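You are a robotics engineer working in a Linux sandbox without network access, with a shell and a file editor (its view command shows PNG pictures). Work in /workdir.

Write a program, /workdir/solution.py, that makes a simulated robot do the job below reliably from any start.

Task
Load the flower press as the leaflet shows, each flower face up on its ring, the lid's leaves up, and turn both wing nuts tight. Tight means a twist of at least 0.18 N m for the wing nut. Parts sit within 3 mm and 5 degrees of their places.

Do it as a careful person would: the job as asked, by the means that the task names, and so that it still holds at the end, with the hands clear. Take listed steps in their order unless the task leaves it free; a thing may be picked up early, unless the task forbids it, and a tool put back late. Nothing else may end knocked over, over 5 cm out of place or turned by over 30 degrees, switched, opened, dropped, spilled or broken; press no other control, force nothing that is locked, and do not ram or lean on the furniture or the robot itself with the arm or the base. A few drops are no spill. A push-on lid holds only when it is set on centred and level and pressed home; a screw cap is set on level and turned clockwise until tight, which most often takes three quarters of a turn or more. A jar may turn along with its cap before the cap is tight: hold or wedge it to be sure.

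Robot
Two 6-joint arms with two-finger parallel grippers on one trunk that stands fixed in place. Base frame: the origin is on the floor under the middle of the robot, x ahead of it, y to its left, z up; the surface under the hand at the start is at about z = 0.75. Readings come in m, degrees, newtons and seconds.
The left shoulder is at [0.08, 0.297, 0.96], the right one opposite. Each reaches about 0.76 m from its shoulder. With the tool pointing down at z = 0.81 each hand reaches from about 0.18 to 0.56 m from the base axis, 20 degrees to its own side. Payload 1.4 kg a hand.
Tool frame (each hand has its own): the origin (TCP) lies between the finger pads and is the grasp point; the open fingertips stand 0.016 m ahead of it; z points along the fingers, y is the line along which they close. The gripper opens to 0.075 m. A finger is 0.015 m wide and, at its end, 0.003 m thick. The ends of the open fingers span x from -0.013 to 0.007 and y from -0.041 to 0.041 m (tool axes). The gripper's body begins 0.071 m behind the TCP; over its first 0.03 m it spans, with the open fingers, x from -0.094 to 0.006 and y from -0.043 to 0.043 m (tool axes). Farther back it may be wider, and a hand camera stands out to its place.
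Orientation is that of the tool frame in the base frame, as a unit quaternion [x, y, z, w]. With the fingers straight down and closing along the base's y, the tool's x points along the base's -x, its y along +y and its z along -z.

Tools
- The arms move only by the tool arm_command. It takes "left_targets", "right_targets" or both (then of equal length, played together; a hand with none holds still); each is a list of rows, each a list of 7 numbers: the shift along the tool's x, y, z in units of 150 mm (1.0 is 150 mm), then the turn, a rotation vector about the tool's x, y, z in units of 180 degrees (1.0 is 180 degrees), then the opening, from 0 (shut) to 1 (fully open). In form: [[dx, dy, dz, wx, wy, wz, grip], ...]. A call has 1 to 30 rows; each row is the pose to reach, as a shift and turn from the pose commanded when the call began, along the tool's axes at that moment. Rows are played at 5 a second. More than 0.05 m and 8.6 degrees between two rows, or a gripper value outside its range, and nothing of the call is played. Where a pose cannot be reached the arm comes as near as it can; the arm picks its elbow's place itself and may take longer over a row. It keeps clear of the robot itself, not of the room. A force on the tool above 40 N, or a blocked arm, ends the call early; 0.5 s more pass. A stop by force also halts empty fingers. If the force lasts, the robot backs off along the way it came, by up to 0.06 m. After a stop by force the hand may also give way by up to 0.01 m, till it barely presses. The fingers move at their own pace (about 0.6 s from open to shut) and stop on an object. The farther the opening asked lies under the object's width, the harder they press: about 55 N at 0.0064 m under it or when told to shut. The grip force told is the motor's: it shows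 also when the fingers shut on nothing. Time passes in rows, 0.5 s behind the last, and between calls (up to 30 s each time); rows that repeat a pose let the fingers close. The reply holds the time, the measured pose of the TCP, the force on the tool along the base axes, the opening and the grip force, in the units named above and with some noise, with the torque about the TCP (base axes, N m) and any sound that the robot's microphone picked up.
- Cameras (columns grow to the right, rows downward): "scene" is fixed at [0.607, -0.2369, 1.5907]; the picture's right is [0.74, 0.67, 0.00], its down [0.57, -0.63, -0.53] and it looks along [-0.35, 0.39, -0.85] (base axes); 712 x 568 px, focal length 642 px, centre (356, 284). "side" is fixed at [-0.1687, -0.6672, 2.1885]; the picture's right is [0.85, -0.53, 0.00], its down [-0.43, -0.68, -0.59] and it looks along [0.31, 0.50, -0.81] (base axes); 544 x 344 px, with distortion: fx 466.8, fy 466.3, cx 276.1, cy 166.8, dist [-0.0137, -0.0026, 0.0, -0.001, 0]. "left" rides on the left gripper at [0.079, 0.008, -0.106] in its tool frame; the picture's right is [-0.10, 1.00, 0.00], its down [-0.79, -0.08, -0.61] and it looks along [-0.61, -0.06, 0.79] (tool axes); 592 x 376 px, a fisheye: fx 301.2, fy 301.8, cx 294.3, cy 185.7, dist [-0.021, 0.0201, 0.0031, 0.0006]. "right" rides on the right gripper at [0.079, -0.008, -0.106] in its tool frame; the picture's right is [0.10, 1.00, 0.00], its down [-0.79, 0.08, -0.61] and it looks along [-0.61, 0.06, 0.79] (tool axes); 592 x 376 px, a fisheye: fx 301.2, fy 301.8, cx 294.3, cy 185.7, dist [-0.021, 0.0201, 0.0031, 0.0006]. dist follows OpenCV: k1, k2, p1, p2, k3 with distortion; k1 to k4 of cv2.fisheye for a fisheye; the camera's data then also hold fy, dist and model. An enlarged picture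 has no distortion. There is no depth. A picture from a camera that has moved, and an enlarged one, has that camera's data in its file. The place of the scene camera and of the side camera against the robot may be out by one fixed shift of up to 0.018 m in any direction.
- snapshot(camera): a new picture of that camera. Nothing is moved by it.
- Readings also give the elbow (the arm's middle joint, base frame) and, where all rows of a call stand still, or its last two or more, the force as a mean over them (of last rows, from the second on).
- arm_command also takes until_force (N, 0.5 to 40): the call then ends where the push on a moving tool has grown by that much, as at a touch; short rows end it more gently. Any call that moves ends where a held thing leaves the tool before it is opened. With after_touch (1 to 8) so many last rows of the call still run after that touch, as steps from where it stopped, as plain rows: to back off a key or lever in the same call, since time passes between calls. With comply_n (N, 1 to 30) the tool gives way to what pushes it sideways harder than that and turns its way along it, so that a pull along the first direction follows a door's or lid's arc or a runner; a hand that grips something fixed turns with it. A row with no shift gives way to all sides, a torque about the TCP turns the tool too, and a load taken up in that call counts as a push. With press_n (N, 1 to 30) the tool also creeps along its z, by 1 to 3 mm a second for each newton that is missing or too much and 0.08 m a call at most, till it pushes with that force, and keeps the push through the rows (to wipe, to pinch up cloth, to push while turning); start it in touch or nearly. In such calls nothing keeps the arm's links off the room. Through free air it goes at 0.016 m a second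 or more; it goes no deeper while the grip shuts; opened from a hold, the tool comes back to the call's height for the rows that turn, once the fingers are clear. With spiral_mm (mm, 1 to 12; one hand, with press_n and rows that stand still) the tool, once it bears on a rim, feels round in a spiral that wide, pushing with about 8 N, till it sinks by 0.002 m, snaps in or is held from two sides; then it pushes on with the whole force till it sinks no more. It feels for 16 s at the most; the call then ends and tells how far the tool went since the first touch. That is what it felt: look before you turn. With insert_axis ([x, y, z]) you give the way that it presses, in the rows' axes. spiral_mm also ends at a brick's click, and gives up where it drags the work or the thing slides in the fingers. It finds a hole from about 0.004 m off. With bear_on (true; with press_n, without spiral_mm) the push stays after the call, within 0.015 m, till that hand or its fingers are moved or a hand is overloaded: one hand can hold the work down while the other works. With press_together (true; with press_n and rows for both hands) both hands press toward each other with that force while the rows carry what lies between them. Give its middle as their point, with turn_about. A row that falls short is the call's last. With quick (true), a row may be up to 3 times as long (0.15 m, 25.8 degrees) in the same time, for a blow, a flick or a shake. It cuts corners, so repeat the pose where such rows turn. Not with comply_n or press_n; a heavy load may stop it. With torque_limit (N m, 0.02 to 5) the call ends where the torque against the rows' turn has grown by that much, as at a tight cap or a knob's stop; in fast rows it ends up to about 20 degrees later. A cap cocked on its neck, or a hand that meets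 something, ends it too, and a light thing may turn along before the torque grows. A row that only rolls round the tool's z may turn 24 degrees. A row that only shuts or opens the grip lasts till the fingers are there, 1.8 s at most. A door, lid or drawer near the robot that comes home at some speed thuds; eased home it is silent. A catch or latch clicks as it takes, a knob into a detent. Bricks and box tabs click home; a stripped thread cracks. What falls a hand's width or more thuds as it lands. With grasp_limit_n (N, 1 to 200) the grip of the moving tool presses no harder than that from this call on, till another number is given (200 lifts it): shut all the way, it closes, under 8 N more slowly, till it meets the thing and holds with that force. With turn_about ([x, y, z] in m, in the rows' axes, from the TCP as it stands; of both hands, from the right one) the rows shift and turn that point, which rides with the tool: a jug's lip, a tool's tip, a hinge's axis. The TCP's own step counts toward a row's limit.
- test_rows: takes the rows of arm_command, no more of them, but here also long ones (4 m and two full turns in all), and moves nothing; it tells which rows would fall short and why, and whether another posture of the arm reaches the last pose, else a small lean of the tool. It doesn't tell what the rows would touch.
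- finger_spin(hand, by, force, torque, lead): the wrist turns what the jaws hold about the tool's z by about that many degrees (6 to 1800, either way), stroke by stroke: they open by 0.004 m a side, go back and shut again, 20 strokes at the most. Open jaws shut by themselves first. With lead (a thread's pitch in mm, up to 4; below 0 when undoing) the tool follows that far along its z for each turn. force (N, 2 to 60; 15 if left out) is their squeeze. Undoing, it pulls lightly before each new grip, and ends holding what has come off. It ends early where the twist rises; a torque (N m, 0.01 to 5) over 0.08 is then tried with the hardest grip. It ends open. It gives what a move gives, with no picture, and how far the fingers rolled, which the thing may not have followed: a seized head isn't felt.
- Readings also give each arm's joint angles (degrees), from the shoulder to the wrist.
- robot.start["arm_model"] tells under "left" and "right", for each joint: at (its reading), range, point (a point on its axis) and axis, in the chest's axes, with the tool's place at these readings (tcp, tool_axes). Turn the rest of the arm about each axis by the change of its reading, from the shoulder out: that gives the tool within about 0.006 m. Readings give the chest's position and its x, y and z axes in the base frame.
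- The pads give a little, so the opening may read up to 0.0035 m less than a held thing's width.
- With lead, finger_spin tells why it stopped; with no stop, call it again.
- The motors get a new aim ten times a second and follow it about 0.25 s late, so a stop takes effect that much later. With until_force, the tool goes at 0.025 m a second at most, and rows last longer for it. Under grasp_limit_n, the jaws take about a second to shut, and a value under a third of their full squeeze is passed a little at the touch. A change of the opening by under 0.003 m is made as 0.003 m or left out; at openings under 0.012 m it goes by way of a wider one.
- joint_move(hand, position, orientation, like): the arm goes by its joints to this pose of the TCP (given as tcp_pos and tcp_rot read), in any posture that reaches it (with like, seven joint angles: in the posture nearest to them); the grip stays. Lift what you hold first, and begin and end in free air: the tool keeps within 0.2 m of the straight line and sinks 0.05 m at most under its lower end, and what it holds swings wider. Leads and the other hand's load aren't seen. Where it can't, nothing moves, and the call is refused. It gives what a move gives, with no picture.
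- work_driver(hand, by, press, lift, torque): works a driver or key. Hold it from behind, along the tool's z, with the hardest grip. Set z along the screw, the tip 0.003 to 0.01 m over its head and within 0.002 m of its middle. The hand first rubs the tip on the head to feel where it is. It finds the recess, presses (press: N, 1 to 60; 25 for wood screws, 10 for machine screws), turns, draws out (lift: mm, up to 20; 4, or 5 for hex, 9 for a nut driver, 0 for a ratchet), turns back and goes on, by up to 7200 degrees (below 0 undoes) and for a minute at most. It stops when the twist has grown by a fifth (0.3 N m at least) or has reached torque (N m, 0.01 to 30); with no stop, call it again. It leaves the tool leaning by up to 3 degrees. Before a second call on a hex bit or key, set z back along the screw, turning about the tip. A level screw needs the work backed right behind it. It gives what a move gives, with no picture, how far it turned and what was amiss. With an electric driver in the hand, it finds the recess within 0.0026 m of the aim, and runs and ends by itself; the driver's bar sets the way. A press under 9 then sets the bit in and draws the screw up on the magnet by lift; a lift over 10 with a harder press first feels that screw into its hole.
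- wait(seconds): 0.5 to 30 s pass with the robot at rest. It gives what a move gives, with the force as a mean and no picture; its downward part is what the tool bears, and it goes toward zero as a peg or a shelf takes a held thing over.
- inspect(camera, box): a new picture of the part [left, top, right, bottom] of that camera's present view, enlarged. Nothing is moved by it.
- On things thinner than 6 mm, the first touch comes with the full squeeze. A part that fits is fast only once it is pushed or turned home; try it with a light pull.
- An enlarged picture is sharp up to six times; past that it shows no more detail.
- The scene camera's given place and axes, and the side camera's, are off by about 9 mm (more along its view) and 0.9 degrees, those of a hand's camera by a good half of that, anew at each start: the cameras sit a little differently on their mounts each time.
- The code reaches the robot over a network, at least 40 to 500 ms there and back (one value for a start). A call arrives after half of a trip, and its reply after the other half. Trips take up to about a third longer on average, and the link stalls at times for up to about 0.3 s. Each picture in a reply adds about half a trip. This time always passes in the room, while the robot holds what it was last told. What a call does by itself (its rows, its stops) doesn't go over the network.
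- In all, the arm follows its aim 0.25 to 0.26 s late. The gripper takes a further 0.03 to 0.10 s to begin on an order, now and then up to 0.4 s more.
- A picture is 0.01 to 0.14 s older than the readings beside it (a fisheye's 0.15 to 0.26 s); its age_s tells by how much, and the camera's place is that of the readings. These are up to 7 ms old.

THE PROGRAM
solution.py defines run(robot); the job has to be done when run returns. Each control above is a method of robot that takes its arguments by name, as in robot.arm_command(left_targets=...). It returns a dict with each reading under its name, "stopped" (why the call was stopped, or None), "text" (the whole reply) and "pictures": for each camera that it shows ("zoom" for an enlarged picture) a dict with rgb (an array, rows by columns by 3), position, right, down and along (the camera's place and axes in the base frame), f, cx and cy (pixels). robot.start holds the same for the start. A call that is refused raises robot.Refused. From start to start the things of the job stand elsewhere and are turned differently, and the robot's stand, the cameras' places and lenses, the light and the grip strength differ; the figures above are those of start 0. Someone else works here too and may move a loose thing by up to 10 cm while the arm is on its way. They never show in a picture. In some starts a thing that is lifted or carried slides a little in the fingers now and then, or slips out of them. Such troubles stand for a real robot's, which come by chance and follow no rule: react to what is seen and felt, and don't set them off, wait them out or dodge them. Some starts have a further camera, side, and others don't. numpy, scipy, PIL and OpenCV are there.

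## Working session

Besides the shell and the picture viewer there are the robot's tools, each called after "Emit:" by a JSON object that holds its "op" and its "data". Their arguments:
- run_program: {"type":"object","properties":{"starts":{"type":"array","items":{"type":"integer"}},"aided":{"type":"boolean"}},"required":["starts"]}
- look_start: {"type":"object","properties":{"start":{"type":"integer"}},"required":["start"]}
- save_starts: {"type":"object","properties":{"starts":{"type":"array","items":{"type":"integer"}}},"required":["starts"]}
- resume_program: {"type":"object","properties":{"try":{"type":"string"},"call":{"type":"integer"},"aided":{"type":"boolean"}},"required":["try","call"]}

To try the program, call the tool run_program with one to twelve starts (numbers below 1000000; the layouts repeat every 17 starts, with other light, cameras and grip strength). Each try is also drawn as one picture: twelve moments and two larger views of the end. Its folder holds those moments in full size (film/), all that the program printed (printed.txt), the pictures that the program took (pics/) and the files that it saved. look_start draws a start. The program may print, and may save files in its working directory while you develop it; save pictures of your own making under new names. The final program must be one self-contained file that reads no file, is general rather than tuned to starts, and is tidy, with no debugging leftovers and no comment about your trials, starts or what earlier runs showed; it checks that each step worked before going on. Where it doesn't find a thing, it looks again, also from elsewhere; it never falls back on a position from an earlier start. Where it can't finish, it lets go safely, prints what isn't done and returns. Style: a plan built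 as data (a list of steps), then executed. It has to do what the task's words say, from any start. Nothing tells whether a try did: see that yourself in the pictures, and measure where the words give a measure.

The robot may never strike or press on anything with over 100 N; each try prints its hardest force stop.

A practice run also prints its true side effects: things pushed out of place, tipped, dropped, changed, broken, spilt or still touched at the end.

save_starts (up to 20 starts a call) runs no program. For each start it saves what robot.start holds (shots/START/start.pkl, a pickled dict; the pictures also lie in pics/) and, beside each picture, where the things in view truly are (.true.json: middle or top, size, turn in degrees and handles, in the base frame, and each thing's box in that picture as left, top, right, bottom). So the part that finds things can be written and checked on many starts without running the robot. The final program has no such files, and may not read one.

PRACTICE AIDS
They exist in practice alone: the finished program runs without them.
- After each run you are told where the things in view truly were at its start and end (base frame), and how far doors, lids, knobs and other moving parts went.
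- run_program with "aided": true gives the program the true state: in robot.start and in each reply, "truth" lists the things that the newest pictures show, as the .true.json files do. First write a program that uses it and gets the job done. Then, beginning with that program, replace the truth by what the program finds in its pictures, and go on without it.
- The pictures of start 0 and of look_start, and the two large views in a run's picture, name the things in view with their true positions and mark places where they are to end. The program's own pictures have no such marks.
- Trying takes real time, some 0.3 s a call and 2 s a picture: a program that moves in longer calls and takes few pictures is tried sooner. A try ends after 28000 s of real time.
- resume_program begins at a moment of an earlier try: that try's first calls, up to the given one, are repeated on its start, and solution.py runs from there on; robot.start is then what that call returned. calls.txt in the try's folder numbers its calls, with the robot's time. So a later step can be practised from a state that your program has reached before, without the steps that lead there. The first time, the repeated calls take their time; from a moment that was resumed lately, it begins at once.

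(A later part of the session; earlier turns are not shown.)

```bash
cd /workdir && ls && wc -l src/*.py && cat src/a_geometry.py src/b_edges.py
```

```text
build.sh
dev
mk.sh
pics
rep.sh
runs
shots
solution.py
src
start0
v
  230 src/a_geometry.py
  274 src/b_edges.py
  255 src/c_arm.py
  168 src/d_things.py
  138 src/f_room.py
  295 src/g_sight.py
  104 src/h_hands.py
  216 src/i_steps.py
  146 src/j_nuts.py
  206 src/k_turn.py
   68 src/l_plan.py
 2100 total
"""Loads the flower press as its leaflet shows and turns both wing nuts tight.

The arms' readings are some degrees off, so every picture of a hand camera feeds one filter that
holds the errors of both arms and the poses of the things. Lengths are in m, angles in degrees.
"""
import contextlib
import functools
import itertools
import time

import cv2
import numpy as np
from scipy import ndimage
from scipy.optimize import least_squares
from scipy.spatial.transform import Rotation

MM = 1e-3
UP = np.array([0.0, 0.0, 1.0])


class Setback(Exception):
    """A step did not come off, but may if it is tried again."""


# ------------------------------------------------------------------------------------- geometry

def turn(axis, angle):
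    angle = np.radians(np.asarray(angle, float))
    i, j = (axis + 1) % 3, (axis + 2) % 3
    R = np.zeros(angle.shape + (3, 3))
    R[..., axis, axis] = 1
    R[..., i, i] = R[..., j, j] = np.cos(angle)
    R[..., j, i], R[..., i, j] = np.sin(angle), -np.sin(angle)
    return R


def rx(angle):
    return turn(0, angle)


def ry(angle):
    return turn(1, angle)


def rz(angle):
    return turn(2, angle)


def rot(vector):
    return Rotation.from_rotvec(vector, degrees=True).as_matrix()


def rotvec(R):
    return Rotation.from_matrix(R).as_rotvec(degrees=True)


def vec(x, y, z):
    return np.stack(np.broadcast_arrays(x, y, z), -1).astype(float)


def norm(v):
    return np.linalg.norm(v, axis=-1)


def unit(v):
    return v / (norm(v)[..., None] + 1e-12)


def wrap(angle, period=360):
    return (angle + period / 2) % period - period / 2


def pose(R=np.eye(3), p=(0, 0, 0)):
    p = np.asarray(p, float)
    T = np.zeros(np.broadcast_shapes(R.shape[:-2], p.shape[:-1]) + (4, 4))
    T[..., :3, :3], T[..., :3, 3], T[..., 3, 3] = R, p, 1
    return T


def shift(x=0.0, y=0.0, z=0.0):
    return pose(p=vec(x, y, z))


def inv(T):
    R = np.swapaxes(T[..., :3, :3], -1, -2)
    return pose(R, -(R @ T[..., :3, 3:])[..., 0])


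def apply(T, points):
    moved = np.asarray(points, float) @ np.swapaxes(T[..., :3, :3], -1, -2)
    return moved + (T[..., :3, 3] if np.ndim(points) == 1 else T[..., None, :3, 3])


def twist(v):
    return pose(rot(v[..., 3:]), v[..., :3])


def untwist(T):
    return np.concatenate([T[..., :3, 3], rotvec(T[..., :3, :3])], -1)


def nudged(T, v):
    """T shifted along the world's axes and turned about them, through its own origin."""
    return pose(rot(v[..., 3:]) @ T[..., :3, :3], T[..., :3, 3] + v[..., :3])


def gap(A, B):
    """The nudge that takes A to B."""
    R = B[..., :3, :3] @ np.swapaxes(A[..., :3, :3], -1, -2)
    return np.concatenate([B[..., :3, 3] - A[..., :3, 3], rotvec(R)], -1)


def yaw_of(T):
    return np.degrees(np.arctan2(T[..., 1, 0], T[..., 0, 0]))


def lean_of(T):
    return np.degrees(np.arccos(np.clip(T[..., 2, 2], -1, 1)))


def upright(T):
    return pose(rz(yaw_of(T)), T[:3, 3])


def grid(*axes):
    """Every combination of the values, as one array for each axis."""
    return np.array(list(itertools.product(*axes)), float).T


def on_level(camera, rays, height):
    """Where the camera's rays meet the level plane at this height."""
    rays = rays @ camera[:3, :3].T
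    return camera[:3, 3] + rays * (camera[2, 3] - height) / np.maximum(-rays[..., 2:], 0.02)


DOWN = np.diag([-1.0, 1.0, -1.0])


def hand(p, heading=0.0, tilt=0.0, roll=0.0):
    """A tool pose. The camera looks toward the heading, and a tilt points the fingers that way."""
    return pose(rz(heading) @ DOWN @ ry(-np.asarray(tilt)) @ rx(roll), p)


# ----------------------------------------------------------------------------------- kinematics

SHOULDER, UPPER_ARM, FOREARM, FOREARM_BEND, WRIST_LINK = 0.02, 0.264, 0.2523, 13.76, 0.074
WRIST_TO_TCP = np.array([0.044, 0, 0.1663])
JOINT_RANGE = np.array([[-110, -80, 22, -88, -88, -118], [110, 118, 172, 88, 88, 118]])


def forward(q):
    """The tool's pose against the shoulder."""
    links = np.radians(np.cumsum(q[..., 1:4], -1) - [0, FOREARM_BEND, 0])
    lengths = np.array([UPPER_ARM, FOREARM, WRIST_LINK])
    wrist = vec(SHOULDER + np.sin(links) @ lengths, 0, np.cos(links) @ lengths)
    R = ry(q[..., 1:4].sum(-1) - 180) @ rx(q[..., 4]) @ rz(q[..., 5]) @ DOWN
    return pose(rz(q[..., 0])) @ pose(R, wrist + R @ WRIST_TO_TCP)


def inverse(T):
    """The joint angles, elbow up. Beyond the arm's reach the elbow comes out straight."""
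    wrist = apply(T, -WRIST_TO_TCP)
    swing = np.degrees(np.arctan2(wrist[..., 1], wrist[..., 0]))
    M = rz(-swing) @ T[..., :3, :3] @ DOWN
    pitch = np.arctan2(M[..., 0, 2], M[..., 2, 2])
    r = norm(wrist[..., :2]) - SHOULDER + WRIST_LINK * np.sin(pitch)
    z = wrist[..., 2] + WRIST_LINK * np.cos(pitch)
    cosine = (r * r + z * z - UPPER_ARM ** 2 - FOREARM ** 2) / (2 * UPPER_ARM * FOREARM)
    bend = np.arccos(np.clip(cosine, -1, 1))
    upper = np.arctan2(r, z) - np.arctan2(FOREARM * np.sin(bend),
                                          UPPER_ARM + FOREARM * np.cos(bend))
    elbow = bend + np.radians(FOREARM_BEND)
    rest = [upper, elbow, np.pi + pitch - upper - elbow, np.arcsin(np.clip(-M[..., 1, 2], -1, 1)),
            np.arctan2(M[..., 1, 0], M[..., 1, 1])]
    return np.stack([swing, *np.degrees(rest)], -1)


def droop(q):
    """How far the hand's weight bends the wrist joints beyond their readings."""
    pitch, side = np.radians(q[..., 1:4].sum(-1) - 180), np.radians(q[..., 4])
    bent = np.zeros(q.shape)
    bent[..., 3] = -0.75 * np.sin(pitch) * (0.5 + 0.5 * np.cos(side))
    bent[..., 4] = -0.66 * np.sin(side) * np.cos(pitch)
    return bent


def spread_of(*deviations):
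    return np.diag(np.square(deviations))


class Belief:
    """An extended Kalman filter whose state grows by slots."""

    def __init__(self):
        self.x, self.P = np.zeros(0), np.zeros((0, 0))

    def add(self, mean, spread):
        slot = len(self.x) + np.arange(len(spread))
        self.x, self.P = np.pad(self.x, (0, len(slot))), np.pad(self.P, (0, len(slot)))
        self.reset(slot, mean, spread)
        return slot

    def reset(self, slot, mean, spread):
        self.P[slot], self.P[:, slot] = 0, 0
        self.x[slot], self.P[slot, slot] = mean, np.square(spread)

    def linearise(self, slot, model, x):
        values = model(x[slot] + 1e-6 * np.vstack([np.zeros(len(slot)), np.eye(len(slot))]))
        return values[0], (values[1:] - values[0]).T / 1e-6

    def covariance(self, slot, model):
        J = self.linearise(slot, model, self.x)[1]
        return J @ self.P[np.ix_(slot, slot)] @ J.T

    def update(self, slot, residual, noise, gate=np.inf):
        """Brings the residual toward zero, unless that is too much of a surprise."""
        x = self.x
        for _ in range(3):
            r, J = self.linearise(slot, residual, x)
            r = r - J @ (x - self.x)[slot]
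            cross = self.P[:, slot] @ J.T
            weight = np.linalg.inv(J @ cross[slot] + noise)
            x = self.x - cross @ weight @ r
        self.surprise = r @ weight @ r
        if self.surprise > gate:
            return False
        P = self.P - cross @ weight @ cross.T
        self.x, self.P = x, (P + P.T) / 2
        return True

# ------------------------------------------------------------------------ edge models of things
# A model maps the eye's place to the edge points seen from there: point, tangent, kind, weight.

OUTLINE, MARK, STROKE = 0, 1, 2
STUD = 79.3 * MM
RING = 44.1 * MM
STUD_HEIGHT = 34 * MM


def segment(a, b, count, kind=OUTLINE):
    a, b = np.asarray(a, float), np.asarray(b, float)
    points = a + (b - a) * ((np.arange(count) + 0.5) / count)[:, None]
    return np.column_stack([points, np.tile([*unit(b - a), kind, 1], (count, 1))])


def circle(centre, radius, count, kind=OUTLINE, weight=1.0):
    t = np.arange(count) * 2 * np.pi / count
    return np.column_stack([centre + radius * vec(np.cos(t), np.sin(t), 0),
                            vec(-np.sin(t), np.cos(t), 0), np.tile([kind, weight], (count, 1))])


def slab_edges(eye, top, bottom):
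    """The long edges of a block that has these corners of its top and of its bottom face."""
    signs = np.array([[-1, -1, 1], [1, -1, 1], [1, 1, 1], [-1, 1, 1]])
    sides = []
    for a, b in zip(signs, np.roll(signs, -1, 0)):
        count = int(22 * norm((b - a) * top) / top[0])
        sides.append(segment(a * top, b * top, count))
        if np.cross(b - a, UP) @ (eye - a * bottom) > 0:
            sides.append(segment(a * bottom, b * bottom, count))
    return np.vstack(sides)


def stud_edges(eye, foot_height):
    edges = []
    for foot in vec([-STUD, STUD], 0, foot_height):
        across = 3 * MM * unit(np.cross(UP, eye - foot))
        bare = STUD_HEIGHT - MM - foot_height
        edges += [segment(foot + side, foot + side + UP * bare, int(bare / 0.004) + 1, MARK)
                  for side in (across, -across)]
    return np.vstack(edges)


def leaf_edges():
    edges = [circle(np.zeros(3), 5.4 * MM, 12, MARK)]
    for sx, sy, x in grid((-1, 1), (-1, 1), (11.3, 24.5, 37.7)).T:
        leaf = (vec([0, 8.6, 11.6, 3], [0, 5.6, 15.7, 10.2], 0) + [x, 0, 0]) * [sx, sy, 1] * MM
        edges += [segment(0.8 * a + 0.2 * b, 0.2 * a + 0.8 * b, 1, MARK)
                  for a, b in zip(leaf, np.roll(leaf, -1, 0))]
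    return np.vstack(edges)


HOLES = np.vstack([circle(vec(x, 0, -0.5 * MM), 3.3 * MM, 12, weight=0.5) for x in (-STUD, STUD)])
RINGS = np.vstack([circle(vec(x, 0, 0), 17.8 * MM, 28, STROKE) for x in (-RING, 0, RING)])
LEAVES = leaf_edges()
FINGER = MM * np.array([[6, 23.1, -50], [5.75, 7.36, -11.9], [5.63, 2.66, 14.46],
                        [5.39, 1.72, 15.46], [4.63, 0.2, 15.5], [-5.92, 0.2, 15.3],
                        [-18.4, 0.13, 0.2], [-38.65, 1.5, -22.25]])
FINGERTIP = 15.5 * MM


def finger_edges(width):
    edges = []
    for side in (1, -1):
        line = (FINGER + [0, width / 2, 0]) * [1, side, 1]
        edges += [segment(*piece) for piece in zip(line, line[1:], (14, 12, 3, 3, 8, 8, 10))]
    return np.vstack(edges)


# ------------------------------------------------------------------------------------- pictures

HUES = {"pink": (1.24, -0.21), "yellow": (0.65, 1.98), "purple": (0.95, -0.81)}


def slopes(colours):
    """The products of a picture's slopes along its two axes, summed over the colours."""
    x, y = (cv2.Sobel(colours, -1, *order, scale=1 / 8) for order in ((1, 0), (0, 1)))
    return (x * x).sum(-1), (x * y).sum(-1), (y * y).sum(-1)


class Picture:
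    """An enlarged, and so undistorted, picture of a hand camera."""

    def __init__(self, data):
        self.rgb, self.f = data["rgb"], data["f"]
        self.centre = np.array([data["cx"], data["cy"]]) - 0.5
        log = np.log(cv2.GaussianBlur(self.rgb.astype(np.float32), (0, 0), 0.7) + 12)
        self.colour = np.dstack([log.mean(2), 1.5 * (log[..., 0] - log[..., 1]),
                                 1.5 * (log[..., 1] - log[..., 2])])
        self.hidden = np.zeros(self.rgb.shape[:2], np.uint8)

    def pixel(self, points):
        return self.f * points[..., :2] / np.maximum(points[..., 2:], 1e-3) + self.centre

    def ray(self, pixels):
        offset = (pixels - self.centre) / self.f
        return unit(vec(offset[..., 0], offset[..., 1], 1))

    def sample(self, image, pixels, mode=cv2.INTER_LINEAR):
        flat = np.float32(pixels).reshape(-1, pixels.shape[-2], 2)
        values = cv2.remap(image, flat, None, mode, borderMode=cv2.BORDER_REPLICATE)
        return values.reshape(pixels.shape[:-1] + image.shape[2:])

    def sees(self, pixels):
        inside = ((pixels >= 3) & (pixels < np.array(self.hidden.shape[::-1]) - 4)).all(-1)
        return inside & (self.sample(self.hidden, pixels, cv2.INTER_NEAREST) == 0)

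    def hide(self, points, rim=3):
        """Marks the convex hull of these points (camera frame) as not to be used."""
        hull = cv2.convexHull(np.int32(np.clip(self.pixel(points).round(), -2e4, 2e4)))
        cv2.fillConvexPoly(self.hidden, hull, 1)
        cv2.polylines(self.hidden, [hull], True, 1, 2 * rim)

    def hide_fingers(self, mount, width):
        back = [[-0.06, 0.003, -0.04], [0.006, 0.003, -0.06], [0.006, 0.027, -0.06]]
        for side in (1, -1):
            finger = (np.vstack([FINGER, back]) + [0, width / 2, 0]) * [1, side, 1]
            self.hide(apply(inv(mount), finger))
        self.hide(apply(inv(mount), grid([0.006], (-0.09, 0.09), (-0.053, -0.13)).T))

    def board_mask(self):
        blueness = cv2.blur(-self.colour[..., 1] - self.colour[..., 2], (3, 3))
        blueness[self.hidden > 0] = -1
        typical = np.median(blueness[blueness > min(0.1, np.percentile(blueness, 95))])
        patches, count = ndimage.label(ndimage.binary_opening(blueness > 0.5 * typical - 0.1,
                                                              iterations=2))
        areas = np.bincount(patches.ravel())
        areas[0] = 0
        return (areas > 0.1 * areas.max())[patches]

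    def board_colour(self):
        return np.median(self.colour[self.board_mask()][::7], 0)

    def flattened(self, plane, half_x, half_y, cell):
        """The picture laid on a plane: places in it, colours against the board's, and cover."""
        places = vec(*np.meshgrid(np.arange(-half_x, half_x, cell),
                                  np.arange(-half_y, half_y, cell), indexing="ij"), 0)
        points = apply(plane, places)
        pixels = self.pixel(points)
        colours = self.sample(self.colour, pixels) - self.board_colour
        return places, colours, self.sees(pixels) & (points[..., 2] > 0.02)

    def rosette(self, plane, colour, half_x, half_y, cell):
        """The place on a plane of a ring of petals of this colour, if there is one."""
        places, colours, covered = self.flattened(plane, half_x, half_y, cell)
        unlike = {name: norm((colours[..., 1:] - hue) / [0.45, 0.55]) for name, hue in HUES.items()}
        petal = covered & (unlike[colour] < 1) & (unlike[colour] <= np.min([*unlike.values()], 0))
        size = int(0.021 / cell)
        radius = cell * np.hypot(*np.mgrid[-size:size + 1, -size:size + 1])

        def share(inner, outer):
            ring = np.float32((radius >= inner) & (radius < outer))
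            count, cover = (cv2.filter2D(np.float32(image), -1, ring, borderType=0)
                            for image in (petal, covered))
            return count / np.maximum(cover, 0.4 * ring.sum())

        score = share(0.005, 0.0145) - share(0.0145, 0.02) - 0.3 * share(0, 0.0045)
        if score.max() < 0.35:
            return None
        peak = places[np.unravel_index(score.argmax(), score.shape)]
        return places[(score > score.max() - 0.03) & (norm(places - peak) < 0.004)].mean(0)

    def lettered(self, plane):
        """Whether the strip along a plane's x is more streaked in its middle than at its ends."""
        places, colours, covered = self.flattened(plane, 0.09, 0.0035, 0.3 * MM)
        light, outward = colours[..., 0].mean(1), abs(places[:, 0, 0])
        streaks = abs(light - ndimage.gaussian_filter1d(light, 8))
        middle, ends = covered.all(1) & (outward < 0.045), covered.all(1) & (outward > 0.055)
        if min(middle.sum(), ends.sum()) < 80:
            raise Setback("the side of the base is not in view")
        return streaks[middle].mean() > 0.008 + 1.4 * streaks[ends].mean()

    def project(self, T, edges):
        """The edge points of a model at T: their places in the camera, pixels and normals."""
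        points = apply(T, edges[:, :3])
        pixels = self.pixel(points)
        ahead = self.pixel(points + 1e-4 * edges[:, 3:6] @ T[:3, :3].T)
        return points, pixels, unit(ahead - pixels)[:, ::-1] * [1, -1]

    def edge_maps(self, zoom):
        """For each of twelve directions, how clear an edge runs across it, in a shrunken picture."""
        xx, xy, yy = slopes(cv2.resize(self.colour, None, fx=zoom, fy=zoom,
                                       interpolation=cv2.INTER_AREA))
        angles = np.arange(12)[:, None, None] * np.pi / 6
        across = np.sqrt(abs(xx + yy + (xx - yy) * np.cos(angles) + 2 * xy * np.sin(angles)) / 2)
        clear = np.maximum(across - 1.5 * np.roll(across, 6, 0) - 0.008, 0)
        clear = np.float32(clear / (clear + 0.025))
        hidden = cv2.resize(self.hidden, None, fx=zoom, fy=zoom, interpolation=cv2.INTER_AREA)
        return np.where(hidden > 0, np.float32(0.2), clear)

    def search(self, model, guesses, cell, reach):
        """Slides the model at each guess over the picture: the best scores, and the poses there."""
        depth = guesses[:, 2, 3].mean()
        zoom, reach = depth / (cell * self.f), int(reach / cell)
        rim = 2 * reach + 1
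        maps = np.pad(self.edge_maps(zoom), [(0, 0), (rim, rim), (rim, rim)], constant_values=0.1)
        windows = np.lib.stride_tricks.sliding_window_view(maps, (rim, rim), (1, 2))
        scores, poses = np.zeros(len(guesses)), guesses.copy()
        for i, T in enumerate(guesses):
            _, pixels, normals = self.project(T, model(inv(T)[:3, 3]))
            bins = np.round(np.arctan2(normals[:, 1], normals[:, 0]) * 12 / np.pi).astype(int) % 12
            corners = np.int32((pixels + 0.5) * zoom) + rim - reach
            corners = np.clip(corners, 0, np.array(windows.shape[2:0:-1]) - 1)
            weights = 1 / (((normals @ normals.T) ** 8).mean(1) + 0.03)
            score = np.average(windows[bins, corners[:, 1], corners[:, 0]], 0, weights)
            scores[i] = score.max()
            step = np.array(np.unravel_index(score.argmax(), score.shape))[::-1] - reach
            poses[i, :2, 3] += step * cell * T[2, 3] / depth
        return scores, poses

    def crossings(self, pixels, normals, kinds, reach):
        """The edges that cross each normal within reach: their offsets and their strengths."""
        steps = np.arange(-reach - 3, reach + 4.0)
        line = pixels[:, None] + normals[:, None] * steps[:, None]
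        along = normals[:, None, ::-1] * [-1.5, 1.5]
        profile = sum(self.sample(self.colour, line + k * along) for k in (-1, 0, 1)) / 3
        light = profile[..., 0]
        stroke = 2 * (np.minimum(light[:, :-4], light[:, 4:]) - light[:, 2:-2])
        strength = np.where(kinds[:, None] == STROKE, np.maximum(stroke, 0),
                            norm(profile[:, 3:-1] - profile[:, 1:-3]))
        a, b, c = strength[:, :-2], strength[:, 1:-1], strength[:, 2:]
        peak = (b >= a) & (b > c) & (b > 0.05)
        offsets = steps[3:-3] + peak * (a - c) / np.minimum(2 * (a - 2 * b + c), -1e-6)
        return offsets, b * peak


class Fit:
    """Draws an edge model onto the edges of a picture, from a guess of its pose in the camera.

    The spread is the covariance of the guess, and the result's information is that of the edges
    alone, both as twists in the thing's own frame.
    """

    def __init__(self, picture, model, guess, spread, reaches, slop=0.4 * MM):
        self.pose, self.match, self.seen, self.information = guess, 0.0, 0.0, np.zeros((6, 6))
        self.marked, prior = 0.0, np.linalg.inv(spread)
        for reach in reaches:
            edges = model(inv(self.pose)[:3, 3])
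            points, pixels, normals = picture.project(self.pose, edges)
            shown = picture.sees(pixels) & (points[:, 2] > 0.02)
            if shown.sum() < 12:
                self.match = self.seen = 0.0
                return
            edges, pixels, normals = edges[shown], pixels[shown], normals[shown]
            offsets, strength = picture.crossings(pixels, normals, edges[:, 6], reach)
            aims = (pixels * normals).sum(1)[:, None] + offsets
            merit = strength / (strength.max(1, keepdims=True) + 1e-9)
            merit = np.minimum(merit * np.minimum(1, strength / 0.15), 0.7)
            for scale in np.geomspace(0.7 * reach, max(0.5, 0.2 * reach), 4):
                points = apply(self.pose, edges[:, :3])
                misses = aims - (picture.pixel(points) * normals).sum(1)[:, None]
                weights = merit / (1 + (misses / scale) ** 2) ** 2
                best = np.arange(len(edges)), weights.argmax(1)
                misses, weights = misses[best], weights[best] * edges[:, 7]
                slope = np.column_stack([normals, -(normals * points[:, :2]).sum(1) / points[:, 2]])
                slope = slope * (picture.f / points[:, 2:]) @ self.pose[:3, :3]
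                J = np.column_stack([slope, np.radians(np.cross(edges[:, :3], slope))])
                self.information = (J.T * weights) @ J
                pull = (J.T * weights) @ misses / scale ** 2
                pull += prior @ untwist(inv(self.pose) @ guess)
                step = np.linalg.solve(self.information / scale ** 2 + prior, pull)
                self.pose = self.pose @ twist(step)
            self.seen = shown.mean()
            hit = (abs(misses) < 2 * scale + slop * picture.f / points[:, 2]) & (merit[best] > 0.15)
            self.match = hit.mean()
            marks = edges[:, 6] != OUTLINE
            self.marked = hit[marks].mean() if marks.sum() > 6 else 1.0

    @property
    def good(self):
        return self.match > 0.62 and self.marked > 0.45 and self.seen > 0.3
```

```bash
cd /workdir && cat src/c_arm.py src/d_things.py
```

```text
# ----------------------------------------------------------------------------------------- arms

FULL_OPENING, HOVER = 0.075, 0.028
PLAY = [0.5 * MM] * 3 + [0.13] * 3
FRICTION = np.array([0.15, 0.36, 0.2, 0.2, 0.24, 0.2])
GENTLE, MODERATE, FIRM = 6, 25, 200
WIDE_VIEW, PICTURE_AGE = [90, 0, 500, 250], 0.3
FISHEYE_F, FISHEYE_CENTRE, FISHEYE_SIZE = 301.5, np.array([294, 186]), np.array([592, 376])


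def hand_points(opening):
    """Points on the hand and the wrist, in the tool frame."""
    rim = MM * np.array([[6, 25, -55], [6, 8, -12], [6, 3, 15.5], [-6, 3, 15.5], [-20, 4, 0.5],
                         [-50, 8, -34.5], [-100, 12, -52.5], [-40, 25, -55]])
    outer = np.vstack([np.linspace(a, b, int(norm(b - a) / 0.005) + 2)
                       for a, b in zip(rim, np.roll(rim, -1, 0))])
    finger = np.vstack([outer, outer * [1, 0, 1]]) + [0, opening / 2, 0]
    body = grid(np.linspace(-100, 6, 6), np.linspace(-55, 55, 6), (-55, -110)).T
    camera = grid((45, 92, 104), (-25, 0, 25), (-110, -131))[:, 2:].T
    camera = camera[(camera[:, 0] < 100) | (camera[:, 2] < -120)]
    wrist = grid((-125, -60, 0), (-45, 0, 45), (-150, -195, -240)).T
    return np.vstack([finger, finger * [1, -1, 1], MM * np.vstack([body, camera, wrist])])


def between(A, B, count):
    return nudged(A, np.linspace(0, 1, count)[:, None] * gap(A, B))


def paced(path, stride, swing):
    """Rows along a path that start and end gently, at most this stride and swing apart."""
    steps = gap(path[:-1], path[1:])
    effort = np.maximum(norm(steps[:, :3]) / stride, norm(steps[:, 3:]) / swing) + 1e-9
    count = int(np.ceil(effort.sum() + min(2.0, 0.5 * effort.sum())))
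    pace = np.minimum(1, np.minimum(np.arange(1, count + 1), np.arange(count, 0, -1)) / 3)
    at = np.interp(np.cumsum(pace) / pace.sum() * effort.sum(), np.r_[0, np.cumsum(effort)],
                   np.arange(len(path)))
    index = np.minimum(at.astype(int), len(steps) - 1)
    return nudged(path[index], (at - index)[:, None] * steps[index])


class Arm:
    """One arm. Poses given to it and told by it are true ones, as far as the belief knows."""

    def __init__(self, robot, belief, side):
        self.robot, self.belief, self.side = robot, belief, side
        self.sign = 1 if side == "left" else -1
        axis = robot.start["arm_model"][side]["point"][0]
        self.shoulder = pose(p=np.add(robot.start["chest position"], [axis[0], axis[1], 0]))
        errors = belief.add([0, 0.7, 0.7, 0, 0, 0, 0, 0, 0, 0, -1.3],
                            [0.5, 0.5, 0.5, 4.5, 1.2, 3.5, 0.018, 0.008, 0.006, 0.4, 0.4])
        self.play = belief.add(0, PLAY)
        self.slot = np.r_[errors, self.play]
        along = unit(vec(-0.6091, -0.0597 * self.sign, 0.7908))
        down = unit(np.cross(along, vec(-0.0973 * self.sign, 0.9952, 0)))
        self.told_mount = pose(np.column_stack([np.cross(down, along), down, along]),
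                               [0.0796, 0.008 * self.sign, -0.1061])
        self.mount = self.told_mount
        self.reading = self.shoulder @ hand((0.33, 0, -0.06))
        belief.update(self.slot, lambda errors: gap(self.reading, self.true_pose(errors))[..., :3],
                      spread_of(*[2.5 * MM] * 3))
        self.note(robot.start)
        self.command, self.command_weight = self.reading, 1.0
        self.opening, self.shyness, self.stirred = FULL_OPENING, 0.0, False
        self.held, self.hold, self.held_width = None, None, 0.0
        self.nut, self.astride = None, None

    def note(self, reply):
        turned = Rotation.from_quat(reply[self.side + "_tcp_rot"]).as_matrix()
        self.reading = pose(turned, reply[self.side + "_tcp_pos"])
        self.width = reply[self.side + "_grip_width"]
        self.force = np.array(reply[self.side + "_contact_force"])
        self.torque = np.array(reply[self.side + "_ft_torque"])

    def foot(self, errors):
        return self.shoulder @ twist(np.concatenate([errors[..., 6:11], 0 * errors[..., :1]], -1))

    def true_pose(self, errors):
        q = inverse(inv(self.shoulder) @ self.reading)
        return self.foot(errors) @ forward(q + errors[..., :6] + droop(q)) @ twist(errors[..., 11:])

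    @property
    def pose(self):
        return self.true_pose(self.belief.x[self.slot])

    @property
    def camera(self):
        return self.pose @ self.mount

    def joints(self, T):
        """The joint readings at which the tool truly is at T."""
        errors = self.belief.x[self.slot]
        q = inverse(inv(self.foot(errors)) @ T @ inv(twist(errors[11:]))) - errors[:6]
        return q - droop(q)

    def margins(self, T):
        """How many degrees each joint is from its limit. The true elbow may be the straighter."""
        q = self.joints(T)
        margins = np.minimum(q - JOINT_RANGE[0], JOINT_RANGE[1] - q)
        elbow = inverse(inv(self.shoulder) @ T)[..., 2]
        margins[..., 2] = np.minimum(margins[..., 2], elbow - JOINT_RANGE[0, 2])
        return margins

    def slack(self, T):
        """The least of the margins; below 0, T is out of reach."""
        return self.margins(T).min(-1)

    def blocks(self):
        """Middles and sizes of boxes that hold the hand, in the tool frame."""
        width = self.width / MM
        return MM * np.array([[[-7, 0, -5], [26, 16 + width, 42]],
                              [[-30, 0, -40], [72, 50 + width, 30]],
                              [[-47, 0, -82], [106, 110, 56]], [[52, 0, -120], [104, 50, 34]],
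                              [[-62, 0, -190], [125, 90, 160]]])

    def send(self, commands, **options):
        """Plays command poses, as many calls as it takes. Returns why it was stopped, if it was."""
        grip = float(np.clip(self.opening / FULL_OPENING, 0, 1))
        while len(commands):
            rows = untwist(inv(self.command) @ commands[:30])
            for before, turned in zip(rows[:, 3:], rows[1:, 3:]):
                if norm(turned - before) > 180:
                    turned -= 360 * unit(turned)
            targets = [[*row[:3] / 0.15, *row[3:] / 180, grip] for row in rows]
            reply = self.robot.arm_command(**{self.side + "_targets": np.array(targets).tolist()},
                                           **options)
            self.note(reply)
            self.command, commands = commands[len(rows) - 1], commands[len(rows):]
            short, self.stirred = "out of reach" in reply["text"], True
            if reply["stopped"] or short:
                self.command, self.command_weight = self.reading, 0.3
            left = "left the tool" in (reply["stopped"] or "")
            if self.held and (left or self.width < 0.4 * self.held_width):
                thing, self.held = self.held, None
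                thing.lose(self.pose @ self.hold)
                self.grip(self.held_width)
                raise Setback(f"the {thing.name} has slipped out of the fingers")
            if short:
                self.shyness = min(self.shyness + 0.01, 0.03)
                raise Setback(f"the {self.side} arm has fallen short of a pose")
            if reply["stopped"]:
                return reply["stopped"]
        return None

    def follow(self, rows, **options):
        """Moves through true poses. Each joint is aimed ahead of its place by its friction."""
        now, aimed = inverse(inv(self.shoulder) @ np.array([self.reading, self.command]))
        lead = np.clip(aimed - now, -2.5 * FRICTION, 2.5 * FRICTION)
        joints, commands = self.joints(rows), []
        for q, step in zip(joints, np.diff(joints, axis=0, prepend=[now])):
            way = np.sign(step)
            lead = lead + way * np.clip(FRICTION - way * lead, 0, 3 * abs(step))
            commands.append(self.shoulder @ forward(q + lead))
        return self.send(np.array(commands), **options)

    def learn(self, T):
        """Corrects the commanded pose, which is never told, by the miss of a free move to T."""
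        self.command_weight = min(self.command_weight + 1, 8)
        self.command = nudged(self.command, gap(T, self.pose) / self.command_weight)

    def sweep(self, path):
        """A long move through free air."""
        rows = paced(path, *((0.04, 7.0) if self.held else (0.065, 14.0)))
        stopped = self.follow(np.concatenate([rows, rows[-1:], rows[-1:]]), quick=not self.held)
        if stopped:
            raise Setback(f"the {self.side} arm was stopped on its way: {stopped}")
        self.learn(path[-1])

    def slide(self, T, stride=0.01, **options):
        """A short straight move."""
        rows = paced(between(self.pose, T, 6), stride, 4.0)
        return self.follow(rows if len(rows) > 4 else between(self.pose, T, 5)[1:], **options)

    def settle(self, T, across=MM, upright=2 * MM):
        """Goes to T, and again while the joints' sticking leaves the tool too far from it."""
        for attempt in range(9):
            miss, bound = gap(self.pose, T), 1 + attempt / 8
            if (norm(miss[:2]) < across * bound and abs(miss[2]) < upright * bound
                    and norm(miss[3:]) < (0.25 + 0.2 * across / MM) * bound):
                break
            self.slide(T, 0.004)
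            self.learn(T)

    def stir(self, T, radius):
        """Circles twice round T, so that what is pressed on there finds its way in."""
        share = np.arange(1, 25) / 24
        radii = radius * np.minimum(1, 4 * np.minimum(share, 1 - share))
        self.follow(pose(p=radii[:, None] * rz(720 * share)[:, 0]) @ T)

    def grip(self, opening, force=None):
        self.opening = opening
        self.send(np.array([self.command] * 2), **({"grasp_limit_n": force} if force else {}))

    def lift(self, height):
        self.slide(shift(z=height) @ self.pose)

    def grasp(self, thing, force):
        """Closes the fingers on a thing that lies between them."""
        opening = self.opening
        self.grip(0, force)
        thing.lose()
        if not thing.fits(self.width):
            self.grip(opening)
            raise Setback(f"the fingers have missed the {thing.name}")
        self.held, self.hold, self.held_width = thing, inv(self.pose) @ thing.last_seen, self.width
        self.hold[1, 3] -= apply(self.hold, thing.blocks()[0][0])[1]

    def open_round(self, gap_a_side):
        """Opens the fingers round the load."""
        thing, self.held = self.held, None
        thing.put(self.pose @ self.hold, FLAT)
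        self.grip(min(FULL_OPENING, self.width + 2 * gap_a_side))

    def release(self):
        self.open_round(0.006)
        self.lift(HOVER + 0.01)

    def back_off(self):
        """Lets go of what the fingers steady or turn, and draws them back from it."""
        if self.astride:
            self.astride = None
            self.grip(FULL_OPENING)
            self.slide(self.pose @ shift(z=-0.05))

    def picture(self, around=None, radius=None):
        """The wide view, or a closer one of the ball of this radius around a point."""
        box = WIDE_VIEW
        if around is not None:
            point = apply(inv(self.camera), around)
            middle = FISHEYE_CENTRE + FISHEYE_F * np.arccos(unit(point)[2]) * unit(point[:2])
            half = np.clip(FISHEYE_F * np.arctan(radius / norm(point)), 50, 180)
            middle = np.clip(middle, half, FISHEYE_SIZE - half)
            box = np.r_[middle - half, middle + half].astype(int).tolist()
        if self.stirred:
            time.sleep(PICTURE_AGE)
        self.stirred = False
        picture = Picture(self.robot.inspect(camera=self.side, box=box)["pictures"]["zoom"])
        self.belief.reset(self.play, 0, PLAY)
        picture.hide_fingers(self.mount, self.width)
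        return picture

    def hide_load(self, picture):
        if self.held:
            picture.hide(apply(inv(self.mount) @ self.hold, self.held.points()), rim=6)

    def find_mount(self, picture):
        """Finds where the camera sits on the hand, from the outline of the fingers."""
        hidden, picture.hidden = picture.hidden, 0 * picture.hidden
        fit = Fit(picture, lambda eye: finger_edges(self.width), inv(self.told_mount),
                  spread_of(*[0.005] * 3, *[0.23] * 3), (30, 20, 12, 8, 5, 3, 2))
        if fit.match > 0.5:
            self.mount = inv(fit.pose)
        picture.hide_fingers(self.mount, self.width)
        return fit.match


# --------------------------------------------------------------------------------------- things

TABLE, BOARD_TOP, STAND_TOP, REST_TOP, PEG_TOP = 0.75, 0.759, 0.765, 0.775, 0.779
PETALS = 1.5 * MM
FLAT = np.array([0.03, 0.03, 0.3 * MM, 0.15, 0.15, 20])
SEATED = np.array([0.01, 0.01, 0.3 * MM, 0.7, 0.7, 10])
LEANING = np.array([0.01, 0.01, 0.5 * MM, 3, 3, 10])
PUSHED = np.array([3 * MM, 3 * MM, 0, 0, 0, 2])
ON_STUD = np.array([MM, MM, MM, 1, 1, 5])
ANY_WAY = np.array([0.03, 0.03, 0.01, 15, 15, 20])


class Thing:
    """A rigid thing. Its frame lies in the middle of its top face, with x along its length."""
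    FEET = rise = 0.0

    def __init__(self, belief, name, size, colour=None, marks=np.zeros((0, 8))):
        self.belief, self.name, self.size, self.marks = belief, name, np.array(size), marks
        self.colour, self.height = colour, self.size[2] + self.FEET
        self.slot = belief.add(0, FLAT)
        self.origin, self.last_seen, self.loaded = None, None, False

    def put(self, T, spread):
        self.origin = T
        self.belief.reset(self.slot, 0, spread)

    def lose(self, T=None):
        self.last_seen = self.pose if T is None else T
        self.origin = None

    def loosen(self, spread):
        """Allows for the thing having been pushed a little."""
        self.belief.P[self.slot, self.slot] += np.square(spread)

    @property
    def known(self):
        return self.origin is not None

    @property
    def pose(self):
        return nudged(self.origin, self.belief.x[self.slot])

    @property
    def middle(self):
        return apply(self.pose, self.blocks()[0][0])

    def edges(self, eye):
        outline = slab_edges(eye, self.size * [0.5, 0.5, 0], self.size * [0.5, 0.5, -1])
        return np.vstack([outline, self.marks])

    def blocks(self):
        """Middles and sizes of the boxes that it is made of."""
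        return [(-UP * self.size[2] / 2, self.size)]

    def fits(self, width):
        """Whether fingers that stand this far apart can be holding it."""
        return -0.005 < width - self.size[1] < 0.003

    def points(self):
        return np.vstack([middle + size * grid(np.linspace(-0.5, 0.5, 2 + int(size[0] / 0.012)),
                                               (-0.5, 0, 0.5), (-0.5, 0.5)).T
                          for middle, size in self.blocks()])


class Board(Thing):
    """The project board, x ahead, with the rest and the drying stand that are set on it."""
    REST = vec(0.005, 0.235, REST_TOP - BOARD_TOP), vec(0.27, 0.14, 0.016)
    STAND = vec(0.02, -0.27, 0.006), vec(0.22, 0.07, 0.006)
    PEGS = vec([-0.055, 0.02, 0.095], -0.27, PEG_TOP - BOARD_TOP)

    def blocks(self):
        sunk = UP * 3 * MM
        return [(-UP * self.size[2] / 2 - sunk, self.size)] + [
            (top - UP * size[2] / 2 - sunk, size) for top, size in (self.REST, self.STAND)] + [
            (top - UP * 0.012, vec(0.016, 0.016, 0.014)) for top in self.PEGS]


class Base(Thing):
    """The base of the press, together with all that has been loaded onto it."""
    FEET = 0.004

    def __init__(self, *arguments):
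        super().__init__(*arguments)
        self.cover, self.rise = self, 0.0

    def add_plate(self, plate, seat):
        plate.origin, plate.loaded = None, True
        self.rise = seat + plate.size[2]
        self.cover, self.colour = plate, plate.colour

    def edges(self, eye):
        outline = slab_edges(eye, vec(*self.cover.size[:2] / 2, self.rise),
                             self.size * [0.5, 0.5, -1])
        marks = self.cover.marks + np.r_[UP * self.rise, np.zeros(5)]
        return np.vstack([outline, marks[abs(marks[:, 0]) < 0.07], stud_edges(eye, self.rise)])

    def blocks(self):
        return [(UP * (self.rise - self.size[2]) / 2, self.size + UP * self.rise)] + [
            (vec(x, 0, STUD_HEIGHT / 2), vec(0.007, 0.007, STUD_HEIGHT)) for x in (-STUD, STUD)]


class Flower(Thing):
    def __init__(self, belief, colour):
        super().__init__(belief, f"{colour} flower", (0.03, 0.03, 0.004), colour)


class Nut(Thing):
    """A wing nut. Its frame lies in the middle of its underside, with x along its wings."""
    FOOT, CROWN, BOSS, BORE, HALF_WING = MM * np.array([7.2, 5.8, 9.2, 3.95, 1.25])
    WING = MM * np.array([[5.9, 2.35], [10.97, 4.1], [17.07, 12.3], [16.84, 17.13], [13.57, 19.48],
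                          [9.1, 17.12], [5.03, 9.07]])
    TIPS, LYING = 14.3 * MM, 112.0
    MIDDLE = vec(0, 0, 9.8 * MM)

    def __init__(self, belief):
        super().__init__(belief, "wing nut", (0.0341, 0.0144, 0.0195))
        self.tried = []  # the tool poses that have failed to pick it up
        around = np.arange(24) * np.pi / 12
        self.taper = (self.FOOT - self.CROWN) / self.BOSS
        cone = np.column_stack([vec(np.cos(around), np.sin(around), self.taper),
                                np.full(24, self.FOOT)])
        self.solids = [np.vstack([cone, [[0, 0, -1, 0], [0, 0, 1, self.BOSS]]])]
        rims = [circle(0 * UP, self.FOOT, 24), circle(self.BOSS * UP, self.CROWN, 18),
                circle(0 * UP, self.BORE, 10), circle(self.BOSS * UP, self.BORE, 10)]
        outward = unit((np.roll(self.WING, -1, 0) - self.WING)[:, ::-1] * [1, -1])
        for side in (-1, 1):
            sides = np.column_stack([vec(side * outward[:, 0], 0, outward[:, 1]),
                                     (outward * self.WING).sum(1)])
            self.solids.append(np.vstack([sides, [[0, y, 0, self.HALF_WING] for y in (-1, 1)]]))
            for y in (-self.HALF_WING, self.HALF_WING):
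                line = vec(side * self.WING[:, 0], y, self.WING[:, 1])
                rims += [segment(*piece) for piece in zip(line, line[1:], (3, 6, 3, 3, 3, 5))]
        self.rims = np.vstack(rims)

    def edges(self, eye):
        edges = [self.rims]
        cosine = (self.FOOT - self.taper * eye[2]) / (norm(eye[:2]) + 1e-9)
        if abs(cosine) < 1:
            for angle in np.arctan2(eye[1], eye[0]) + np.arccos(cosine) * np.array([-1, 1]):
                out = vec(np.cos(angle), np.sin(angle), 0)
                edges.append(segment(out * self.FOOT, out * self.CROWN + self.BOSS * UP, 5))
        edges = np.vstack(edges)
        for solid in self.solids:
            at_eye = solid[:, :3] @ eye - solid[:, 3] + 0.15 * MM
            at_edge = edges[:, :3] @ solid[:, :3].T - solid[:, 3] + 0.15 * MM
            crossing = at_eye / (at_eye - at_edge + 1e-12)
            enters = np.where((at_eye > 0) & (at_edge <= 0), crossing, 0).max(1)
            leaves = np.where((at_eye <= 0) & (at_edge > 0), crossing, 1).min(1)
            edges = edges[(enters >= leaves) | ((at_eye > 0) & (at_edge > 0)).any(1)]
        return edges

    def blocks(self):
        return [(self.MIDDLE, vec(0.034, 0.004, 0.018)), (UP * 0.0046, vec(0.012, 0.012, 0.009))]

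    def fits(self, width):
        return 0.005 < width < 0.037

    def variants(self, T, turned):
        """Poses that are turned from T about the middle, by up to this angle about each axis."""
        turns = rot(grid(*[np.arange(-turned, turned + 1, 12)] * 3).T)
        return T @ pose(turns, self.MIDDLE) @ pose(p=-self.MIDDLE)

    def resting(self, R, point, floor):
        """Poses in these attitudes, with the middle over the point, that touch the floor."""
        T = pose(R, point - R @ self.MIDDLE)
        return shift(z=floor - apply(T, self.rims[:, :3])[..., 2].min(-1)) @ T
```

```bash
cd /workdir && cat src/f_room.py
```

```text
# ---------------------------------------------------------------------- seeing and moving about

SIGHT = vec(-0.2, 0, 0.98)
REACHES = (12, 8, 5, 3, 2)
NEARBY = MM * np.array([[0, 0], [3, 3], [-3, 3], [3, -3], [-3, -3]])
NUT_REACHES = (16, 12, 8, 6, 4, 3)
GLIMPSED, CONFIRMED, LIKELY, CERTAIN = 0.33, 0.37, 0.5, 0.56
STANDING = 12
EASE = np.array([20, 20, 30, 12, 20, 12])


class Room:
    """The arms and the things, and how to look at them and move between them."""

    def __init__(self, robot):
        self.robot, self.belief = robot, Belief()
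        belief = self.belief
        self.left, self.right = self.arms = [Arm(robot, belief, s) for s in ("left", "right")]
        self.board = Board(belief, "board", (0.34, 0.70, 0.009))
        self.board.put(shift(0.41, 0.05, BOARD_TOP), [0.08, 0.1, 1e-4, 0.02, 0.02, 5])
        self.base = Base(belief, "base", (0.19, 0.0553, 0.012), (0, 0.74, 0.77))
        self.white = Thing(belief, "white pad", (0.186, 0.0538, 0.005), (0.55, 0.36, 0.33),
                           np.vstack([HOLES, RINGS]))
        self.green = Thing(belief, "green pad", (0.186, 0.0538, 0.005), (0.23, 0, 0.47), HOLES)
        self.lid = Thing(belief, "lid", (0.19, 0.0553, 0.012), (0.29, 0.66, 0.72),
                         np.vstack([HOLES, LEAVES]))
        self.plates = [self.lid, self.green, self.white, self.base]
        self.flowers = [Flower(belief, colour) for colour in HUES]
        self.nuts = [Nut(belief), Nut(belief)]
        self.things = [self.board, *self.plates, *self.flowers, *self.nuts]
        self.leads, self.blanks = [], []

    def other(self, arm):
        return self.right if arm is self.left else self.left

    def obstacles(self, arm, without=()):
        """Boxes that this arm has to keep out of: their poses and their half sizes."""
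        x, y = self.board.pose[:2, 3]
        leaflet = pose(ry(25), (x + 0.195, y - 0.03, TABLE)) @ shift(0.05, 0, 0.15)
        boxes = [(shift(x, y, TABLE - 0.103), vec(2, 2, 0.2)), (leaflet, vec(0.1, 0.52, 0.3)),
                 (shift(x + 0.2, y + 0.62, TABLE), vec(0.4, 0.4, 0.34)),
                 (shift(z=0.7), vec(0.25, 1.0, 0.52) + 2 * arm.shyness)]
        for thing in self.things:
            if thing.known and thing not in without and thing is not arm.held:
                boxes += [(thing.pose @ pose(p=middle), size) for middle, size in thing.blocks()]
        other = self.other(arm)
        if other not in without:
            boxes += [(other.pose @ pose(p=middle), size) for middle, size in other.blocks()]
        return np.array([T for T, _ in boxes]), np.array([size for _, size in boxes]) / 2

    def clearance(self, arm, poses, opening=None, without=(), load=True):
        """The room that is left round the hand at each pose. Its far parts are given more."""
        points = hand_points(arm.opening if opening is None else opening)
        spare = 0.06 * norm(points * [1, 0, 1] - UP * FINGERTIP)
        if load and arm.held:
            points = np.vstack([points, apply(arm.hold, arm.held.points())])
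            spare = np.pad(spare, (0, len(points) - len(spare)))
        room = np.full(poses.shape[:-2], np.inf)
        for box, half in zip(*self.obstacles(arm, without)):
            local = abs(apply(inv(box) @ poses, points)) - half
            outside = np.maximum(np.maximum(local[..., 0], local[..., 1]), local[..., 2])
            room = np.minimum(room, (outside - spare).min(-1))
        return room

    def choose(self, arm, stages, cost, margin=0.0, tries=240, **conditions):
        """The cheapest candidate whose pose at every stage is in reach and clear: index and cost."""
        stages = np.stack(np.broadcast_arrays(*stages), 1)
        slack = arm.margins(stages)
        cost = cost + (np.maximum(0, 1 - slack / EASE) ** 2).sum(-1).max(-1)
        order = [i for i in np.argsort(cost) if slack[i].min() > 1.5][:tries]
        for start in range(0, len(order), 12):
            batch = np.array(order[start:start + 12])
            clear = batch[self.clearance(arm, stages[batch], **conditions).min(1) > margin]
            if len(clear):
                return clear[0], cost[clear[0]]
        return None, np.inf

    @staticmethod
    def leg(arm, A, B):
        """From A to B in a straight line if the arm can, else by its joints."""
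        q = np.linspace(arm.joints(A), arm.joints(B), 4 + int(norm(gap(A, B)[:3]) / 0.015
                                                              + norm(gap(A, B)[3:]) / 8))
        errors = arm.belief.x[arm.slot]
        path = arm.foot(errors) @ forward(q + errors[:6] + droop(q)) @ twist(errors[11:])
        straight = pose(path[:, :3, :3], np.linspace(A[:3, 3], B[:3, 3], len(q)))
        smooth = abs(np.diff(arm.joints(straight), axis=0)).max() < 25
        return straight if smooth and arm.slack(straight[1:-1]).min() > 0 else path

    @staticmethod
    def raised(arm, T, height):
        """T at this height or more, drawn in toward the shoulder where that needs it."""
        inward = unit((arm.shoulder[:3, 3] - T[:3, 3]) * [1, 1, 0])
        lifted = pose(T[:3, :3], T[:3, 3] + UP * max(0, height - T[2, 3])
                      + inward * np.arange(0, 0.1, 0.01)[:, None])
        return lifted[np.argmax(np.minimum(arm.slack(lifted), 2))]

    def travel(self, arm, T):
        """Goes to T by the lowest way that is clear."""
        arm.back_off()
        start = arm.pose
        needed = min(0.008, self.clearance(arm, np.array([start, T])).min() - 0.001)
        routes = [[start, T]]
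        for lift in (0, 0.015, 0.03, 0.05, 0.08, 0.12):
            height = max(start[2, 3], T[2, 3]) + lift
            routes.append([start, self.raised(arm, start, height), self.raised(arm, T, height), T])
        routes.append([*routes[-2][:2], hand((0.28, 0.25 * arm.sign, 0.95)), *routes[-2][2:]])
        for route in routes:
            path = np.concatenate([self.leg(arm, *ends) for ends in zip(route, route[1:])])
            if self.clearance(arm, path).min() > needed:
                return arm.sweep(path)
        raise Setback(f"the {arm.side} arm has no clear way")

    def park(self, arm):
        aside = hand((0.24, 0.40 * arm.sign, 0.98))
        if norm(gap(arm.pose, aside)[:3]) > 0.05:
            self.travel(arm, aside)

    def nearer(self, point):
        return self.left if point[1] > 0 else self.right

    def view(self, arm, point, distance, heading=None, along=-UP):
        """Takes the camera to look at a point from about this far, the hand toward this heading."""
        self.park(self.other(arm))
        headings, tilts, rolls, scales = grid(range(-150, 151, 15), (-25, -12, 0, 12, 25),
                                              (-20, -10, 0, 10, 20), (0.9, 1, 1.15))
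        poses = hand(np.zeros(3), headings, tilts, rolls)
        rays = apply(poses, SIGHT)
        poses[:, :3, 3] = point - (scales * distance)[:, None] * rays - apply(poses, arm.mount[:3, 3])
        cost = 10 * (1 - rays @ along) + 2 * abs(scales - 1)
        if heading is None:
            cost += (wrap(headings - yaw_of(arm.pose @ pose(DOWN))) / 150) ** 2
        else:
            cost += (wrap(headings - heading) / 40) ** 2
        best, _ = self.choose(arm, [poses], cost, margin=0.012)
        if best is None:
            raise Setback(f"the {arm.side} hand finds no place to look from")
        self.travel(arm, poses[best])
```

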